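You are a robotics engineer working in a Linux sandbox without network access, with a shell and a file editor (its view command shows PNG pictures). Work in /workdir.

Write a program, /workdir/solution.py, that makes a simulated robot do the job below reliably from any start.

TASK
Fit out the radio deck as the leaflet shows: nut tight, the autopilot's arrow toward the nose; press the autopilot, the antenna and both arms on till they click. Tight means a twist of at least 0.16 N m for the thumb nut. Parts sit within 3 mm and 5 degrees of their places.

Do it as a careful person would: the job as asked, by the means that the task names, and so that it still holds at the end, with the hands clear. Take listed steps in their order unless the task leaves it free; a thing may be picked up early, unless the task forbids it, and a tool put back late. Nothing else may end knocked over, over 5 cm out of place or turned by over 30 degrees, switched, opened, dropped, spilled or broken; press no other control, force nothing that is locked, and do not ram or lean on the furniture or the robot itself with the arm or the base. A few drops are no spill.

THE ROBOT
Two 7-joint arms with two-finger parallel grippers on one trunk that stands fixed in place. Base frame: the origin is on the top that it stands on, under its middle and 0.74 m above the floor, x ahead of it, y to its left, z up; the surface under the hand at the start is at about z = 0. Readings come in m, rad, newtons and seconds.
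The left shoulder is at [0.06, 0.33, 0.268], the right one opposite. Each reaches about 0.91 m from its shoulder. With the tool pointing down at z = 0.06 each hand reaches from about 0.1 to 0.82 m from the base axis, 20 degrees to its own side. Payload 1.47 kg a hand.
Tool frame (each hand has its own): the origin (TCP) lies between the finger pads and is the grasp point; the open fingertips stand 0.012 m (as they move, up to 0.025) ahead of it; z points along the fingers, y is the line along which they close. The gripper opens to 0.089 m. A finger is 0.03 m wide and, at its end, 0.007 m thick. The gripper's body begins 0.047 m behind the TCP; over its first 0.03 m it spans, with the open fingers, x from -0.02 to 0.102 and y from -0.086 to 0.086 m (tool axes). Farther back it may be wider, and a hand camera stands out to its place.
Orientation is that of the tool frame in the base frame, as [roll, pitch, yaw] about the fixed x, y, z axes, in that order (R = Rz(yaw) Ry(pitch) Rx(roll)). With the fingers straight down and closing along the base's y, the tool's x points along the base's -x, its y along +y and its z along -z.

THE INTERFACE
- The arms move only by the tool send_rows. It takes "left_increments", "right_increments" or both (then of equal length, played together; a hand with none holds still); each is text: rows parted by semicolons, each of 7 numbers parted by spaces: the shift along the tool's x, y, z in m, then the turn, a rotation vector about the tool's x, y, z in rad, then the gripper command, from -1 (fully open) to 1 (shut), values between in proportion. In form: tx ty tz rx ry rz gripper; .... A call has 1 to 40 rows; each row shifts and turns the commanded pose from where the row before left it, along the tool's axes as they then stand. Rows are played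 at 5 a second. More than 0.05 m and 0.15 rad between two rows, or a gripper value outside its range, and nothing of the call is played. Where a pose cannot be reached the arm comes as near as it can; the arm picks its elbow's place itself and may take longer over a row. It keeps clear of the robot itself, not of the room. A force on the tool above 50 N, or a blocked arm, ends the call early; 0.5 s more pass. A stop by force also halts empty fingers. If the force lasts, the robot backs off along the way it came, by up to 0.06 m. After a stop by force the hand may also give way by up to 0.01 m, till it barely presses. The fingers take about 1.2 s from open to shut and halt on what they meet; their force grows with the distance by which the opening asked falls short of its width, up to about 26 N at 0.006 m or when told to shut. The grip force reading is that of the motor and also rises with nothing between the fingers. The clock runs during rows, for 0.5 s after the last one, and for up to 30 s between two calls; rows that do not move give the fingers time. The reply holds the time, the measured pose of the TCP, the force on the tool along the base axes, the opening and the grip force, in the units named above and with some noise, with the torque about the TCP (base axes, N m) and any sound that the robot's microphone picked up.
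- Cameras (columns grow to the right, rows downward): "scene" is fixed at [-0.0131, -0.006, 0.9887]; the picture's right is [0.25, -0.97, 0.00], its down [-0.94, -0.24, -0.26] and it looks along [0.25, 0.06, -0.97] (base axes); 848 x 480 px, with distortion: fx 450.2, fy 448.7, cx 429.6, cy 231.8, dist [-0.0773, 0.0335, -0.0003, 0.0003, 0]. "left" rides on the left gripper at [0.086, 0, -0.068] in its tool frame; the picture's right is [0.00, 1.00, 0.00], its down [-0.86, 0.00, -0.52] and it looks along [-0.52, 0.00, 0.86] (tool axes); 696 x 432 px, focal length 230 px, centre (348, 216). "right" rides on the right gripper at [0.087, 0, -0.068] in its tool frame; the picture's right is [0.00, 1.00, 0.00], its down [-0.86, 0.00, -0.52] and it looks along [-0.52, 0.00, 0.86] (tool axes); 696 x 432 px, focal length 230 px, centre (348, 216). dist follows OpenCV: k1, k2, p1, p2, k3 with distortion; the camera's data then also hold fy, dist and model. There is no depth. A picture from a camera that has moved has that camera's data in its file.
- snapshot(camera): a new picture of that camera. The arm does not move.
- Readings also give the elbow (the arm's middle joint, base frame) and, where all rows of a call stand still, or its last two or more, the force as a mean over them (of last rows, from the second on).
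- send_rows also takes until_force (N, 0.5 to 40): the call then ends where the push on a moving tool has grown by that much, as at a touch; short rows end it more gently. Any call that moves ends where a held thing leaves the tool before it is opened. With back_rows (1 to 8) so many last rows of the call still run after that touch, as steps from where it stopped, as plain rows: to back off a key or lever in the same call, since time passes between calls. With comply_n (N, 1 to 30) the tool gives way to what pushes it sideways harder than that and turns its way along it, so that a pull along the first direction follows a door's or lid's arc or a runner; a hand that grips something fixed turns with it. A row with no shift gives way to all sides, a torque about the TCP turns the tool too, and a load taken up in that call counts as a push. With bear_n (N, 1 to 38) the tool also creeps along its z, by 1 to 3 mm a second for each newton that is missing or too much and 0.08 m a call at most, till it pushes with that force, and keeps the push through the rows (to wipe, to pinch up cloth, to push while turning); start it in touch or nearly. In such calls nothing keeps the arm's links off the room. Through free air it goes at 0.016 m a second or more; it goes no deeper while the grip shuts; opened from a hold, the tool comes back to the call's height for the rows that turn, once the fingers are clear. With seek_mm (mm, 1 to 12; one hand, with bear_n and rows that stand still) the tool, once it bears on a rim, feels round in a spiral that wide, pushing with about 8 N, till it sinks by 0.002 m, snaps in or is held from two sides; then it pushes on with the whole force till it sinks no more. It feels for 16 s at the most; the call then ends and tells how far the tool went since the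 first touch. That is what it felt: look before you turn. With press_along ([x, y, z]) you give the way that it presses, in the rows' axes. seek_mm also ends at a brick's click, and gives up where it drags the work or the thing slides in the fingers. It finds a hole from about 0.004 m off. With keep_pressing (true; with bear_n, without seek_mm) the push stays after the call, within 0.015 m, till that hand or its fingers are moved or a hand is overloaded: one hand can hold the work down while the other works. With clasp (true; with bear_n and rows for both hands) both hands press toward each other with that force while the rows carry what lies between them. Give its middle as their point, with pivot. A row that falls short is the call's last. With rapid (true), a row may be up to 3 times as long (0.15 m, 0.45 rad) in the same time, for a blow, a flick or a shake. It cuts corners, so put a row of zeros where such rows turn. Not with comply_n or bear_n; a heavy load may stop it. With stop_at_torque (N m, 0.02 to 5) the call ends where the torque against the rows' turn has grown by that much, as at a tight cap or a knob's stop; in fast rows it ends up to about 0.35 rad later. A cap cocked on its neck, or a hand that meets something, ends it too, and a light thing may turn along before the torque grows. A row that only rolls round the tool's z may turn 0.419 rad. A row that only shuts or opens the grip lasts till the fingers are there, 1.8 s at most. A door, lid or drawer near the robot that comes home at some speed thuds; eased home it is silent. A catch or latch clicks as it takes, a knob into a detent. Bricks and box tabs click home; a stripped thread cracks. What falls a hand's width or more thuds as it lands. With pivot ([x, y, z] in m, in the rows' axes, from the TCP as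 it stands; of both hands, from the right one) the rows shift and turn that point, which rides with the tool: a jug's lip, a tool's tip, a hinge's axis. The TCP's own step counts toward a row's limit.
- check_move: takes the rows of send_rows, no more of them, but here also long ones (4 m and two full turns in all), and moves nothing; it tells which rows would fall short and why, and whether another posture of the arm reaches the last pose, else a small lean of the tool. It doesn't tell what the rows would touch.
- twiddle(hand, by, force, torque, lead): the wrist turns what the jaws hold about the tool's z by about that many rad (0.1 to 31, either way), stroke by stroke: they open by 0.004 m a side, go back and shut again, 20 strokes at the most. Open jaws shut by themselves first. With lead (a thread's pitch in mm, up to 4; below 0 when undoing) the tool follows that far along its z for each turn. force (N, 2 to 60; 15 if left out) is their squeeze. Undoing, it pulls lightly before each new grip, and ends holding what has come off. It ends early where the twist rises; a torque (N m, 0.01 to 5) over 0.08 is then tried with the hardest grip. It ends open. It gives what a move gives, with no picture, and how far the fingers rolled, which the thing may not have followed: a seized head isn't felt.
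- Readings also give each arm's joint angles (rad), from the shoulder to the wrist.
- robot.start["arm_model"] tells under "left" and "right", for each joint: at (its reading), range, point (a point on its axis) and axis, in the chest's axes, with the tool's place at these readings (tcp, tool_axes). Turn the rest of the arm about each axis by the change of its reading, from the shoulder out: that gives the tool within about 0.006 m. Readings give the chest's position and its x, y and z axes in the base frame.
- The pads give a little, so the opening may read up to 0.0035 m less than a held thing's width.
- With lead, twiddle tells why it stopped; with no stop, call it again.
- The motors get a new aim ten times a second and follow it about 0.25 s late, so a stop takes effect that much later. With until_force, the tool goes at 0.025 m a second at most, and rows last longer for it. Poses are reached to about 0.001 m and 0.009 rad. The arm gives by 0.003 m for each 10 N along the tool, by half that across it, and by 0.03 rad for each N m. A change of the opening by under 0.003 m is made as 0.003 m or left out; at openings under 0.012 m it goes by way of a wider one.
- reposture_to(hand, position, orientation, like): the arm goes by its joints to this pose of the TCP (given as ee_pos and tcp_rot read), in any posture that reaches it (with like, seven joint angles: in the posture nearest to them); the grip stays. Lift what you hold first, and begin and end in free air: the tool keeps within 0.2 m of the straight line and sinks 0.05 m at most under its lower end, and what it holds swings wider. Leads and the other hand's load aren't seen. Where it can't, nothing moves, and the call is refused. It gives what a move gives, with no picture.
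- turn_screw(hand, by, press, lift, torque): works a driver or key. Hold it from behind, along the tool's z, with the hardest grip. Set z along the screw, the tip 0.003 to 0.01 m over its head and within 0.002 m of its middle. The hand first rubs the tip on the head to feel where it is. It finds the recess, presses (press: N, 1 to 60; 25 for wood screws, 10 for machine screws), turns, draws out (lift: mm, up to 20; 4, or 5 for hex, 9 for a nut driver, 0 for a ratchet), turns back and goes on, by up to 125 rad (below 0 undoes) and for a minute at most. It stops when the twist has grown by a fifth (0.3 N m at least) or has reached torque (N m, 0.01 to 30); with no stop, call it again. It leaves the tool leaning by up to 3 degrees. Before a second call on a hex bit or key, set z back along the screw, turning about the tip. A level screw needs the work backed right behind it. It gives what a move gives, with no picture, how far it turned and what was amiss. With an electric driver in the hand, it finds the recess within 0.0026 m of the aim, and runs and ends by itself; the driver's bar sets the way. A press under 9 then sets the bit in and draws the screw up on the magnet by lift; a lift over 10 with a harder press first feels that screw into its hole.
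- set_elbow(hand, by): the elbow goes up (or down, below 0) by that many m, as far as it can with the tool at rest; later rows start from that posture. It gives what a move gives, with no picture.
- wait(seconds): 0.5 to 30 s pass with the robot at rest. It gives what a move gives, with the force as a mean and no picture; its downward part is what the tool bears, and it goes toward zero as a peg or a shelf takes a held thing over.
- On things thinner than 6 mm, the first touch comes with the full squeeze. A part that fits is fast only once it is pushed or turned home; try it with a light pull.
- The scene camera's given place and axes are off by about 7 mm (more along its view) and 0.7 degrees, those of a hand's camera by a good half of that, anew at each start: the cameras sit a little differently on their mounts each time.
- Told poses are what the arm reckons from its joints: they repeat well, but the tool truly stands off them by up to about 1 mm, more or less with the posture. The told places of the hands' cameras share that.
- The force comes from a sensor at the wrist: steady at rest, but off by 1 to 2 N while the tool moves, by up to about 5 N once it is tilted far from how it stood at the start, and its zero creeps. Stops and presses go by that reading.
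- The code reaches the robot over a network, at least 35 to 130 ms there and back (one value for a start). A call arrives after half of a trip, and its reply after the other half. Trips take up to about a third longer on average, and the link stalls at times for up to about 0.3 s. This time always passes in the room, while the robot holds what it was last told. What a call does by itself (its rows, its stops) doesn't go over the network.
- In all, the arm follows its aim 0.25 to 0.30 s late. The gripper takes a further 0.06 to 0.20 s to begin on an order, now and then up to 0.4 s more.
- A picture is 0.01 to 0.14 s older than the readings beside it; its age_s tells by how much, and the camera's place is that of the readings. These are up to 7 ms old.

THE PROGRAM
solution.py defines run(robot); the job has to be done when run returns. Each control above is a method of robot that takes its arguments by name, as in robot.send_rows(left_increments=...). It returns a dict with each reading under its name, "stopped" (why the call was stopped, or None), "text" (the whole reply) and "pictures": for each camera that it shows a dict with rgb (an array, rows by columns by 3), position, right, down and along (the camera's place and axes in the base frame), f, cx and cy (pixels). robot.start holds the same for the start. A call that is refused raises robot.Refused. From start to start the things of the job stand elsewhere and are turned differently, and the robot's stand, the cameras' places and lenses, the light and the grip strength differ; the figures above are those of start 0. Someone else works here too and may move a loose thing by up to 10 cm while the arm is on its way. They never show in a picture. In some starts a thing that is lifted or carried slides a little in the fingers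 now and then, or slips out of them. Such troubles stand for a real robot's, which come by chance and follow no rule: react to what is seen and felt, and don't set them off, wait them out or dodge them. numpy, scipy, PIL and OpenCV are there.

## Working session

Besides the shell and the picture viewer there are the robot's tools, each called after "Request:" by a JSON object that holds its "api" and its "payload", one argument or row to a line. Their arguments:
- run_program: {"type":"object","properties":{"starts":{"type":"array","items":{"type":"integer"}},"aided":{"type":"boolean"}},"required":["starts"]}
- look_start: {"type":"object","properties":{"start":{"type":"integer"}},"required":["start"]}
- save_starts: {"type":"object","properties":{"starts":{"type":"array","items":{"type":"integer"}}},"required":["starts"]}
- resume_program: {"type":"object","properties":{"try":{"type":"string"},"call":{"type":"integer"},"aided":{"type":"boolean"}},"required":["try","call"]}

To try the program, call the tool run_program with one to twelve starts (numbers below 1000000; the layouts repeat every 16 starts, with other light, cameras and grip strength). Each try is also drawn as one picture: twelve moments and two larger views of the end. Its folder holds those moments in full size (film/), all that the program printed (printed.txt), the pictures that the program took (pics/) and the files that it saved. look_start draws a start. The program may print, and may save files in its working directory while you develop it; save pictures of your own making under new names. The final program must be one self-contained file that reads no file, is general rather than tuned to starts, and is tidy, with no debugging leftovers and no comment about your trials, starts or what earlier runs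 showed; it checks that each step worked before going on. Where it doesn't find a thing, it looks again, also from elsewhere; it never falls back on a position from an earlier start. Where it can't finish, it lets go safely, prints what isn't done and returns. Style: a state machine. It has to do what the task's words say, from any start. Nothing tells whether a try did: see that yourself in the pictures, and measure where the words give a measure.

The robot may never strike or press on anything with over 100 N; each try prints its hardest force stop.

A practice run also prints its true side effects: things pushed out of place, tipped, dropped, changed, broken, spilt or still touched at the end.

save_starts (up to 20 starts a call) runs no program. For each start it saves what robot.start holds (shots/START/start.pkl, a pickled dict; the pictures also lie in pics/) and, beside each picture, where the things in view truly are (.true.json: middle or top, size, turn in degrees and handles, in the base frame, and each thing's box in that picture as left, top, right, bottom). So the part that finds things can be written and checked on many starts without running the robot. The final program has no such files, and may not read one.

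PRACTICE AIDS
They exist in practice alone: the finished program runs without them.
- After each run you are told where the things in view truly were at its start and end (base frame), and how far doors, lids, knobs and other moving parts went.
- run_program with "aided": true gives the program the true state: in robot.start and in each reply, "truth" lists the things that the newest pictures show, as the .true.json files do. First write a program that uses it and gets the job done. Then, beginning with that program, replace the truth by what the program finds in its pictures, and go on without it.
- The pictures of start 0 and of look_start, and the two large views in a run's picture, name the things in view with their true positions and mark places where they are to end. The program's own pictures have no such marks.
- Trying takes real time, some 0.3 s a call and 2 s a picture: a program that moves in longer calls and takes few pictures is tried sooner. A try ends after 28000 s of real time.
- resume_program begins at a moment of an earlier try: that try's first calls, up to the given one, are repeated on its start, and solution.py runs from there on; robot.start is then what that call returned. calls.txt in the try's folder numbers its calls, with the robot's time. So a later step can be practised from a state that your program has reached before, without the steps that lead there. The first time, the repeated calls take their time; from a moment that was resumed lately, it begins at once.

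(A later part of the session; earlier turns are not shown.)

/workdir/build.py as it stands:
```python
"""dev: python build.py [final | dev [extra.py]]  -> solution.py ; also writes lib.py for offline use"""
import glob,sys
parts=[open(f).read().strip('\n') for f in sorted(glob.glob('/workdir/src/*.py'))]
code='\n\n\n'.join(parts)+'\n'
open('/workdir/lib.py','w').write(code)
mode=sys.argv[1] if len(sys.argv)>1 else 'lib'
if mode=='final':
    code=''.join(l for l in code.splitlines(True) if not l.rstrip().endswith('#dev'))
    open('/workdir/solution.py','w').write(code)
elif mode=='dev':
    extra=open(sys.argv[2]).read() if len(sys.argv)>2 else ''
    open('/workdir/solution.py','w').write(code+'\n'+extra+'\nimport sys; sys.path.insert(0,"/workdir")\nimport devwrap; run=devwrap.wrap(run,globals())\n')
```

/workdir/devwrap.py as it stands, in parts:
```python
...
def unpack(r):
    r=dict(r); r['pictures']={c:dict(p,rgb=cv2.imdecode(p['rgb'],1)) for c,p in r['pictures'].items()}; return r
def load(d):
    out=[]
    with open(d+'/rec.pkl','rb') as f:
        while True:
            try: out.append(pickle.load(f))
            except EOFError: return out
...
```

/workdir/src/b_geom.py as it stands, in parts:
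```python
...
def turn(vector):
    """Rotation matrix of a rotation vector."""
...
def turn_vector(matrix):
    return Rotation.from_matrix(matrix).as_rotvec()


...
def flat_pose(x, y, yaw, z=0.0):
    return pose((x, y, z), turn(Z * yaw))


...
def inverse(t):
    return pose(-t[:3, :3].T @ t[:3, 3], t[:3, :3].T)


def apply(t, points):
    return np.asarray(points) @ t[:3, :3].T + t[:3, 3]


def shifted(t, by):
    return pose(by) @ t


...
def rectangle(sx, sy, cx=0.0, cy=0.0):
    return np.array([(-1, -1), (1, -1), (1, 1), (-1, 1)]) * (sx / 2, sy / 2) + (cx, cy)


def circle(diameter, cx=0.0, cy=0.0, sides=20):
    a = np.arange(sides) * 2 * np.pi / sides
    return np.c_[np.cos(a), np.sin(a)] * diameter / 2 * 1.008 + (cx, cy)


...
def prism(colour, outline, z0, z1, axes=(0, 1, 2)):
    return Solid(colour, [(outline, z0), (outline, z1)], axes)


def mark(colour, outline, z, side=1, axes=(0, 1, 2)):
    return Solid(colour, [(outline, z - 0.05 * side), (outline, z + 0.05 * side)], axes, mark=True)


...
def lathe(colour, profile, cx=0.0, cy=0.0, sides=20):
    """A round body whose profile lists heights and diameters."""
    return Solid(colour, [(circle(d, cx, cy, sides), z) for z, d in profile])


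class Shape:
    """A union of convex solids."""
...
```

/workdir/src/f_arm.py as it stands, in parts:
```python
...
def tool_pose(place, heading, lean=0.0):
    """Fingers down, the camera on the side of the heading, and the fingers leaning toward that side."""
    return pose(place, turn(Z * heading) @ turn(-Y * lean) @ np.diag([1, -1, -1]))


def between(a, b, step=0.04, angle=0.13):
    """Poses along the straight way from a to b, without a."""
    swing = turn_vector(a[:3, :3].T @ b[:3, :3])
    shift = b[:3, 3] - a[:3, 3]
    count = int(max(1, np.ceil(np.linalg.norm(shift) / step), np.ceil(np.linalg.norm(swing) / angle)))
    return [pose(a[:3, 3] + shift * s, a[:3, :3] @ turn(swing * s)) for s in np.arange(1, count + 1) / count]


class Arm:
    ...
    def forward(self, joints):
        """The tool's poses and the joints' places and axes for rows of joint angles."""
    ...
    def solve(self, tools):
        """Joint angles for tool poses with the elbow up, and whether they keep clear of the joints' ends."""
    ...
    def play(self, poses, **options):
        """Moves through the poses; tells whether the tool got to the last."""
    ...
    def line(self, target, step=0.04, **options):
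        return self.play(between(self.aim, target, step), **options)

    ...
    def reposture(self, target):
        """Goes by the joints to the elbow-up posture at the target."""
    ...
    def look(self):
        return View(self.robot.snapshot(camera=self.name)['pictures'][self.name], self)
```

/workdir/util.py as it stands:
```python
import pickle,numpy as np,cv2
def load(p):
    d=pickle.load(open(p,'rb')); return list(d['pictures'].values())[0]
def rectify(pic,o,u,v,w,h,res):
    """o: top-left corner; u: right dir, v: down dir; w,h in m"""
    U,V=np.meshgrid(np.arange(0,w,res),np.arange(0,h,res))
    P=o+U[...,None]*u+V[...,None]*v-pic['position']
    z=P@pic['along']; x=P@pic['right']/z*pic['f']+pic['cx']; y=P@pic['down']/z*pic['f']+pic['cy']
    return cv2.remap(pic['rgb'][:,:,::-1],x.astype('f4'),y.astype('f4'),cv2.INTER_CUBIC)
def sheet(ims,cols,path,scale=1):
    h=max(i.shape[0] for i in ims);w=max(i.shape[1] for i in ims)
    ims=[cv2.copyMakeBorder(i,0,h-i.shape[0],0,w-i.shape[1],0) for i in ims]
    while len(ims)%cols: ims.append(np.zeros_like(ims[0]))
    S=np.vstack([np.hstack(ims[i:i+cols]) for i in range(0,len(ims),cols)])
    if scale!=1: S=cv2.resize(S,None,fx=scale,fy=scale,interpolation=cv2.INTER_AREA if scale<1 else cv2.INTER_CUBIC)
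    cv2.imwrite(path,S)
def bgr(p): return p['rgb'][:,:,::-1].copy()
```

```bash
cd /workdir && cat > src/c_things.py <<'E'
# ---------------------------------------------------------------- the things, in mm

NOTHING, UNKNOWN, TABLE, WOOD, CHAR, GREY, SKY, BLUE, RED, ORANGE, BLACK, WHITE, STEEL, GOLD = range(14)
PALETTE = np.array([(115, 122, 120), (30, 30, 30), (115, 122, 120), (175, 158, 115), (35, 28, 24), (60, 62, 70),
                    (30, 70, 135), (25, 45, 90), (140, 20, 15), (170, 75, 35), (30, 30, 32), (175, 175, 172),
                    (125, 125, 130), (140, 110, 30)], float)

DECK_TOP = 34.7
SLOTS, STUD_X, SPLINE_X, AUTOPILOT_Y, BATTERY_Y, SOCKET_Y = (28, -28), -9, 10, 84, 144, 202


def cradle(y, length, width, height):
    """Two U-shaped walls on the deck that face each other."""
    outlines = [rectangle(4, width, s * (length - 4) / 2, y) for s in (-1, 1)]
    outlines += [rectangle(15, 4, s * (length - 15) / 2, y + r * (width - 4) / 2) for s in (-1, 1) for r in (-1, 1)]
    return [prism(GREY, outline, DECK_TOP, DECK_TOP + height) for outline in outlines]


def deck_shape():
    """The origin lies on the table between the slots, y points to the nose and x to the splines' side."""
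    top = DECK_TOP
    outline = np.array([(-48, -55), (48, -55), (48, 190), (34, 230), (-34, 230), (-48, 190)])
    plate = prism(CHAR, outline, top - 4.8, top - 0.1)
    plate.edges = plate.edges[:len(outline)]
    solids = [plate, mark(WOOD, outline, top - 0.1), prism(SKY, rectangle(44, 30, 0, AUTOPILOT_Y), top, top + 1.4),
              lathe(STEEL, [(top, 12), (top + 7.4, 12)], STUD_X), lathe(STEEL, [(top, 6), (top + 30.4, 6)], STUD_X, 0, 12),
              lathe(GREY, [(top, 25.7), (top + 2.3, 25.7)], 0, SOCKET_Y),
              lathe(GREY, [(top, 17.8), (top + 20.4, 17.8)], 0, SOCKET_Y), mark(BLACK, circle(10.1, 0, SOCKET_Y), top + 20.4)]
    solids += [mark(CHAR, rectangle(40.7, 20.7, 0, y), top) for y in SLOTS]
    return Shape(solids + cradle(AUTOPILOT_Y, 58.8, 44.8, 6.2) + cradle(BATTERY_Y, 79, 43, 8.2))


def fingertip(opening):
    """How far the fingertips stand ahead of the TCP, in m."""
    return np.interp(opening, [0.011, 0.022, 0.033, 0.04, 0.056, 0.071, 0.089],
                     [0.0247, 0.0246, 0.0239, 0.0232, 0.0209, 0.017, 0.0113])


def finger_shape(opening):
    """Both fingers in the tool's frame."""
    half, tip = opening * 500, fingertip(opening) * 1000

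    def blade(x, end, r):
        return np.array([(-x, tip - 39), (x, tip - 39), (x, end - r), (x - r, end), (r - x, end), (-x, end - r)])

    layers = [(blade(14.8, tip - 0.5, 2), 0, 2), (blade(15.9, tip, 2), 2, 7.2), (blade(8.5, tip - 7, 4), 7.2, 14),
              (rectangle(30, 50, 0, tip - 62), 2, 42)]
    return Shape([prism(UNKNOWN, outline, s * (half + a), s * (half + b), (0, 2, 1))
                  for outline, a, b in layers for s in (-1, 1)])


DECK = deck_shape()
E
cat > src/d_view.py <<'E'
# ---------------------------------------------------------------- pictures

def camera_pose(picture):
    return pose(picture['position'], turn(turn_vector(np.c_[picture['right'], picture['down'], picture['along']])))


class View:
    """A picture of a hand's camera."""

    def __init__(self, picture, arm):
        self.rgb = picture['rgb'].astype(np.float32)
        self.f, self.centre = picture['f'], np.array([picture['cx'], picture['cy']]) - 0.5
        self.told, self.arm, self.opening = camera_pose(picture), arm, arm.opening
        self.tool = self.told @ inverse(arm.mount)
        grey = self.rgb.mean(2)
        self.grain = max(0.6, 1.5 * np.median(np.abs(grey - cv2.blur(grey, (3, 3)))))

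    @property
    def pose(self):
        return self.told @ self.arm.mount_error

    def project(self, points):
        return points[..., :2] / np.maximum(points[..., 2:], 1e-3) * self.f + self.centre

    def rays(self, pixels):
        return np.c_[(pixels - self.centre) / self.f, np.ones(len(pixels))]

    def inside(self, pixels, margin):
        return ((pixels > margin) & (pixels < np.array(self.rgb.shape[1::-1]) - 1 - margin)).all(-1)

    def sample(self, pixels):
        return cv2.remap(self.rgb, pixels.astype(np.float32), None, cv2.INTER_CUBIC, borderMode=cv2.BORDER_REPLICATE)
E
mkdir -p dev && cat > dev/survey.py <<'E'
def run(robot):
    L,R=Arm(robot,'left'),Arm(robot,'right')
    for a in (R,L):
        a.line(shifted(a.aim,(0,0,max(0.01,0.34-a.aim[2,3]))))
    R.reposture(tool_pose((0.30,-0.33,0.42),0))
    L.reposture(tool_pose((0.33,0.22,0.32),0,rad(31))); v=L.look()
    import json,glob
    # room offset from the truth of start
    off={(0.0,0.0):(0,4,6),(0.05,.25):(1,11),(0,.3):(13,),(.05,.15):(8,9,10),(0,.1):(2,),(.05,.05):(3,5,7,12,14,15)}
    import pickle
    best=min(range(16),key=lambda s:np.abs(np.array(pickle.load(open(f'/workdir/shots/{s}/start.pkl','rb'))['left_ee_pos']+pickle.load(open(f'/workdir/shots/{s}/start.pkl','rb'))['right_ee_pos'])-(robot.start['left_ee_pos']+robot.start['right_ee_pos'])).sum())
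    dx,dy=[k for k,v in off.items() if best in v][0]
    note('layout',best,dx,dy)
    D=flat_pose(.3117+dx,.0406+dy,0)
    def go(t):
        q,ok=L.solve([L.aim,t]); note('go',t[:3,3],q[1],ok,L.joints)
        if not ok[1]: return
        n=int(np.abs(q[1]-q[0]).max()/0.02)+2
        P=L.forward(q[0]+np.linspace(0,1,n)[:,None]*(q[1]-q[0]))[0]
        out=[];last=L.aim
        for a,b in zip(P,P[1:]):
            d=inverse(last)@b
            if np.linalg.norm(d[:3,3])>0.045 or np.linalg.norm(turn_vector(d[:3,:3]))>0.14: out.append(a); last=a
        L.play(out+between(last,t)); L.look()
    c=apply(D,(0,0.085,0.15)); az=np.arctan2(c[1]-0.33,c[0]-0.06)
    for h in (-110,0,110): go(tool_pose(c,az+rad(h)))
    for y in (-0.14,0.09,0.32): go(tool_pose(apply(D,(0.03,y,0.23)),0))
    for y in (0.28,-0.06): go(tool_pose(apply(D,(0.08,y,0.26)),0,rad(31)))
E
python build.py dev dev/survey.py && python -c "
import lib,pickle,numpy as np,time
class R: start=pickle.load(open('shots/4/start.pkl','rb'))
a=lib.Arm(R,'left'); print(a.solve([lib.tool_pose((0.33,0.33,0.15),0),lib.tool_pose((0.33,0.22,0.32),0,lib.rad(31)),lib.tool_pose((0.33,0.1,0.05),1.5,lib.rad(31))]))
t=time.time(); a.solve([lib.tool_pose((0.33,0.33,0.15),0)]*1000); print(time.time()-t)
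a=lib.Arm(R,'right'); print(a.solve([lib.tool_pose((0.3,-0.33,0.42),0)]))"
```

```text
(array([[-1.51302120e-04, -6.22806254e-01,  0.00000000e+00,
         2.82508014e+00,  5.47329192e-05,  9.39111622e-01,
        -1.43719714e-04],
       [ 5.88039222e-01, -1.09326990e+00,  0.00000000e+00,
         2.73752519e+00, -3.33966621e-01,  1.05818362e+00,
         6.87789050e-01],
       [ 9.04464762e-01,  2.45516142e-01,  0.00000000e+00,
         2.30963473e+00, -4.12079166e-01,  1.04363227e+00,
         2.69680976e+00]]), array([ True,  True,  True]))
0.042412757873535156
(array([[-5.00297200e-04, -7.27698718e-01,  0.00000000e+00,
         2.09483257e+00,  1.28686138e-04,  1.77433017e+00,
        -5.28446829e-04]]), array([ True]))
```

Request:
{"api": "run_program", "payload": {
  "starts": [13,1],
  "aided": true
}}

```text
start 13: the program ran to its end; ended at 32 s after 21 calls; force stops 0; side effects: none; picture: runs/010_start13/film.png
truly, at the start (base frame, m): tail servo middle [0.349, 0.19, 0.022], turned -99.0 degrees; tail servo middle [0.185, 0.284, 0.022], turned -7.0 degrees; clamp bar middle [0.149, 0.196, 0.007], turned -83.0 degrees; battery pack middle [0.212, 0.545, 0.01], turned -62.0 degrees; servo arm middle [0.17, 0.445, 0.019], turned -62.0 degrees; servo arm middle [0.22, 0.349, 0.019], turned -62.0 degrees; thumb nut middle [0.176, 0.214, 0.01], turned 154.0 degrees; autopilot middle [0.302, 0.639, 0.009], turned 176.0 degrees; satellite antenna middle [0.409, 0.424, 0.021], turned 30.0 degrees; blue mailer right inner wall middle [0.167, 0.831, 0.002], turned to 0.0 degrees (shut 90.0, open 0.0); wiring chart middle [0.578, -0.17, 0.133], turned -90.0 degrees; blue mailer right wall top middle [0.167, 0.865, 0.002], turned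 to 0.0 degrees (shut 90.0, open 0.0); blue mailer right front ear middle [0.08, 0.91, 0.002], turned to -0.0 degrees (shut 90.0, open 0.0); blue mailer right outer wall middle [0.167, 0.9, 0.002], turned to -0.0 degrees (shut 90.0, open 0.0); yellow lead plug middle [0.319, 0.028, 0.005], turned -90.0 degrees; yellow lead plug middle [0.319, -0.02, 0.005], turned -90.0 degrees
truly, at the end (base frame, m): tail servo middle [0.349, 0.19, 0.022], turned -99.0 degrees; tail servo middle [0.185, 0.284, 0.022], turned -7.0 degrees; clamp bar middle [0.149, 0.196, 0.007], turned -83.0 degrees; battery pack middle [0.212, 0.545, 0.01], turned -62.0 degrees; servo arm middle [0.17, 0.445, 0.019], turned -62.0 degrees; servo arm middle [0.22, 0.349, 0.019], turned -62.0 degrees; thumb nut middle [0.176, 0.214, 0.01], turned 154.0 degrees; autopilot middle [0.302, 0.639, 0.009], turned 176.0 degrees; satellite antenna middle [0.409, 0.424, 0.021], turned 30.0 degrees; radio deck leaflet middle [0.58, 0.475, 0.133], turned -91.0 degrees; peg strip middle [0.195, 0.397, 0.01], turned -62.0 degrees; yellow lead plug middle [0.319, 0.028, 0.005], turned -90.0 degrees; yellow lead plug middle [0.319, -0.02, 0.005], turned -90.0 degrees; yellow signal lead middle [0.225, 0.004, 0.003]; antenna holder middle [0.402, 0.635, 0.01], turned -90.0 degrees
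truly, parts that move: blue mailer right inner wall turns from 90 (shut) to 0 (open) degrees: 0 at the start, 0 to 0 on the way, 0 at the end; blue mailer right wall top turns from 90 (shut) to 0 (open) degrees: 0 at the start, 0 to 0 on the way, 0 at the end; blue mailer right front ear turns from 90 (shut) to 0 (open) degrees: -0 at the start, -0 to -0 on the way, -0 at the end; blue mailer right outer wall turns from 90 (shut) to 0 (open) degrees: -0 at the start, -0 to -0 on the way, -0 at the end; blue mailer right back ear turns from 90 (shut) to 0 (open) degrees: 0 at the start, 0 to 0 on the way, 0 at the end; blue mailer front wall turns from 90 (shut) to 0 (open) degrees: 0 at the start, 0 to 0 on the way, 0 at the end; blue mailer right lid wing turns from 90 (shut) to 0 (open) degrees: 0 at the start, 0 to 0 on the way, 0 at the end

start 1: the program ran to its end; ended at 33 s after 21 calls; force stops 0; side effects: none; picture: runs/010_start1/film.png
truly, at the start (base frame, m): tail servo middle [0.15, 0.276, 0.022], turned 144.0 degrees; tail servo middle [0.424, 0.166, 0.022], turned 37.0 degrees; clamp bar middle [0.251, 0.142, 0.007], turned -40.0 degrees; battery pack middle [0.202, 0.673, 0.01], turned 18.0 degrees; servo arm middle [0.257, 0.413, 0.019], turned -89.0 degrees; servo arm middle [0.259, 0.305, 0.019], turned -89.0 degrees; thumb nut middle [0.456, 0.491, 0.01], turned -94.0 degrees; autopilot middle [0.36, 0.541, 0.009], turned -49.0 degrees; satellite antenna middle [0.167, 0.582, 0.021], turned 96.0 degrees; wiring chart middle [0.628, -0.22, 0.133], turned -90.0 degrees; yellow lead plug middle [0.369, -0.07, 0.005], turned -90.0 degrees; blue mailer right front ear middle [0.13, 0.86, 0.002], turned to -0.0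 degrees (shut 90.0, open 0.0); blue mailer right inner wall middle [0.217, 0.781, 0.002], turned to 0.0 degrees (shut 90.0, open 0.0); blue mailer right wall top middle [0.217, 0.815, 0.002], turned to 0.0 degrees (shut 90.0, open 0.0); yellow lead plug middle [0.369, -0.022, 0.005], turned -90.0 degrees; blue mailer right outer wall middle [0.217, 0.85, 0.002], turned to -0.0 degrees (shut 90.0, open 0.0)
truly, at the end (base frame, m): tail servo middle [0.15, 0.276, 0.022], turned 144.0 degrees; tail servo middle [0.424, 0.166, 0.022], turned 37.0 degrees; clamp bar middle [0.251, 0.142, 0.007], turned -40.0 degrees; battery pack middle [0.202, 0.673, 0.01], turned 18.0 degrees; servo arm middle [0.257, 0.413, 0.019], turned -89.0 degrees; servo arm middle [0.259, 0.305, 0.019], turned -89.0 degrees; thumb nut middle [0.456, 0.491, 0.01], turned -94.0 degrees; autopilot middle [0.36, 0.541, 0.009], turned -49.0 degrees; satellite antenna middle [0.167, 0.582, 0.021], turned 96.0 degrees; radio deck leaflet middle [0.621, 0.37, 0.133], turned -90.0 degrees; peg strip middle [0.258, 0.359, 0.01], turned -89.0 degrees; yellow lead plug middle [0.369, -0.022, 0.005], turned -90.0 degrees; yellow lead plug middle [0.369, -0.07, 0.005], turned -90.0 degrees; yellow signal lead middle [0.275, -0.046, 0.003]; antenna holder middle [0.452, 0.585, 0.01], turned -90.0 degrees; blue lead plug middle [0.369, -0.186, 0.005], turned -90.0 degrees
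truly, parts that move: blue mailer right front ear turns from 90 (shut) to 0 (open) degrees: -0 at the start, -0 to -0 on the way, -0 at the end; blue mailer right inner wall turns from 90 (shut) to 0 (open) degrees: 0 at the start, 0 to 0 on the way, 0 at the end; blue mailer right wall top turns from 90 (shut) to 0 (open) degrees: 0 at the start, 0 to 0 on the way, 0 at the end; blue mailer right outer wall turns from 90 (shut) to 0 (open) degrees: -0 at the start, -0 to -0 on the way, -0 at the end; blue mailer front wall turns from 90 (shut) to 0 (open) degrees: 0 at the start, 0 to 0 on the way, 0 at the end; blue mailer right lid wing turns from 90 (shut) to 0 (open) degrees: 0 at the start, 0 to 0 on the way, 0 at the end; blue mailer right back ear turns from 90 (shut) to 0 (open) degrees: 0 at the start, 0 to 0 on the way, 0 at the end
```

```bash
cd /workdir && cut -c1-260 runs/010_start13/log.txt | grep -v snap | head -24; python - <<'E'
import devwrap,cv2
from util import sheet,bgr
c=devwrap.load('runs/010_start13')
ims=[bgr(devwrap.unpack(r)['pictures']['left']) for n,k,r in c if n=='snapshot']
sheet(ims,3,'view/a.png',0.85)
print([t['name'] for t in c[5][2]['truth']] if 'truth' in c[5][2] else c[5][2].keys())
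E
```

```text
  #1 send_rows r n=1  t=0.9 p=[0.4625, 0.013, 0.3463] f=[0.0, 0.0, -0.2] w=0.0888 q3=0.208  | right joints allow a turn about the tool's z of: [5.411, -0.698]
  #2 send_rows l n=2  t=1.9 p=[0.0681, 0.7301, 0.3404] f=[0.0, -0.3, 0.3] w=0.0888 q3=-0.052  | left joints allow a turn about the tool's z of: [5.76, -1.571]
  #3 reposture_to r n=1  t=5.4 p=[0.2994, -0.3298, 0.42] f=[0.0, 0.1, -0.1] w=0.0888 q3=0.002  | 
  #4 reposture_to l n=1  t=8.6 p=[0.33, 0.2202, 0.3199] f=[0.0, -0.2, -0.2] w=0.0888 q3=-0.014  | 
layout 13 0 0.3
go [0.3117 0.4256 0.15  ] [-0.363  -0.6261  0.      2.8275  0.0001  0.9403 -1.9199] [ True  True] [ 0.609 -1.091 -0.014  2.735 -0.351  1.066  0.702]
  #6 send_rows l n=13  t=12.0 p=[0.3118, 0.4253, 0.1498] f=[0.0, -0.2, 0.0] w=0.0888 q3=-0.967  | left joints allow a turn about the tool's z of: [2.094, -5.934]
go [0.3117 0.4256 0.15  ] [-0.363  -0.6261  0.      2.8275  0.0001  0.9403 -0.    ] [ True  True] [ 0.677 -1.073 -0.967  2.756 -0.841  1.312 -1.208]
  #8 send_rows l n=14  t=15.6 p=[0.3118, 0.4253, 0.1499] f=[0.1, -0.1, 0.1] w=0.0888 q3=-0.689  | left joints allow a turn about the tool's z of: [4.014, -4.014]
go [0.3117 0.4256 0.15  ] [-0.363  -0.6261  0.      2.8275  0.0001  0.9403  1.9199] [ True  True] [ 0.328 -0.782 -0.689  2.796 -0.536  1.068  0.449]
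  #10 send_rows l n=14  t=19.2 p=[0.3113, 0.4253, 0.1494] f=[0.1, 0.0, -0.1] w=0.0888 q3=-0.307  | left joints allow a turn about the tool's z of: [5.934, -2.094]
go [0.3417 0.2006 0.23  ] [ 0.4308 -0.5583  0.      2.545   0.0001  1.155   0.4308] [ True  True] [-0.065 -0.653 -0.307  2.824 -0.223  0.96   2.1  ]
  #12 send_rows l n=19  t=23.7 p=[0.3417, 0.2005, 0.2301] f=[0.2, 0.1, 0.0] w=0.0888 q3=-0.305  | left joints allow a turn about the tool's z of: [4.712, -3.316]
go [0.3417 0.4306 0.23  ] [-0.343  -0.6015  0.      2.5736  0.0001  1.1696 -0.343 ] [ True  True] [ 0.785 -0.588 -0.305  2.541 -0.185  1.173  0.602]
  #14 send_rows l n=6  t=25.9 p=[0.3417, 0.4302, 0.2298] f=[0.0, -0.1, -0.1] w=0.0888 q3=-0.674  | left joints allow a turn about the tool's z of: [4.014, -4.712]
go [0.3417 0.6606 0.23  ] [-0.8652 -0.1156  0.      2.1629  0.      1.0943 -0.8652] [ True  True] [ 0.483 -0.796 -0.674  2.55  -0.48   1.297  0.115]
  #16 send_rows l n=6  t=27.9 p=[0.3422, 0.6606, 0.2301] f=[0.1, -0.2, 0.3] w=0.0888 q3=-1.283  | left joints allow a turn about the tool's z of: [2.967, -3.84]
go [0.3917 0.6206 0.26  ] [-0.8719 -0.3475  0.      2.4362  0.5965  0.7781 -1.2457] [ True  True] [ 0.627 -0.572 -1.283  2.126 -0.574  1.253 -0.407]
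  #18 send_rows l n=5  t=29.6 p=[0.392, 0.6199, 0.2599] f=[0.0, 0.0, -0.2] w=0.0888 q3=-1.119  | left joints allow a turn about the tool's z of: [3.142, -4.189]
go [0.3917 0.2806 0.26  ] [ 0.1925 -0.9255  0.      2.8677 -0.1587  0.6727  0.2901] [ True  True] [ 0.41  -0.901 -1.119  2.433 -0.642  0.799 -0.326]
  #20 send_rows l n=9  t=32.2 p=[0.3916, 0.2799, 0.259] f=[-0.1, -0.1, -0.1] w=0.0888 q3=-0.267  | left joints allow a turn about the tool's z of: [4.189, -3.665]
cpu 0.6
['tail servo', 'tail servo', 'clamp bar', 'battery pack', 'servo arm', 'servo arm', 'thumb nut', 'autopilot', 'satellite antenna', 'yellow lead plug', 'peg strip', 'yellow lead plug', 'yellow signal lead', 'radio deck leaflet', 'blue lead plug']
```

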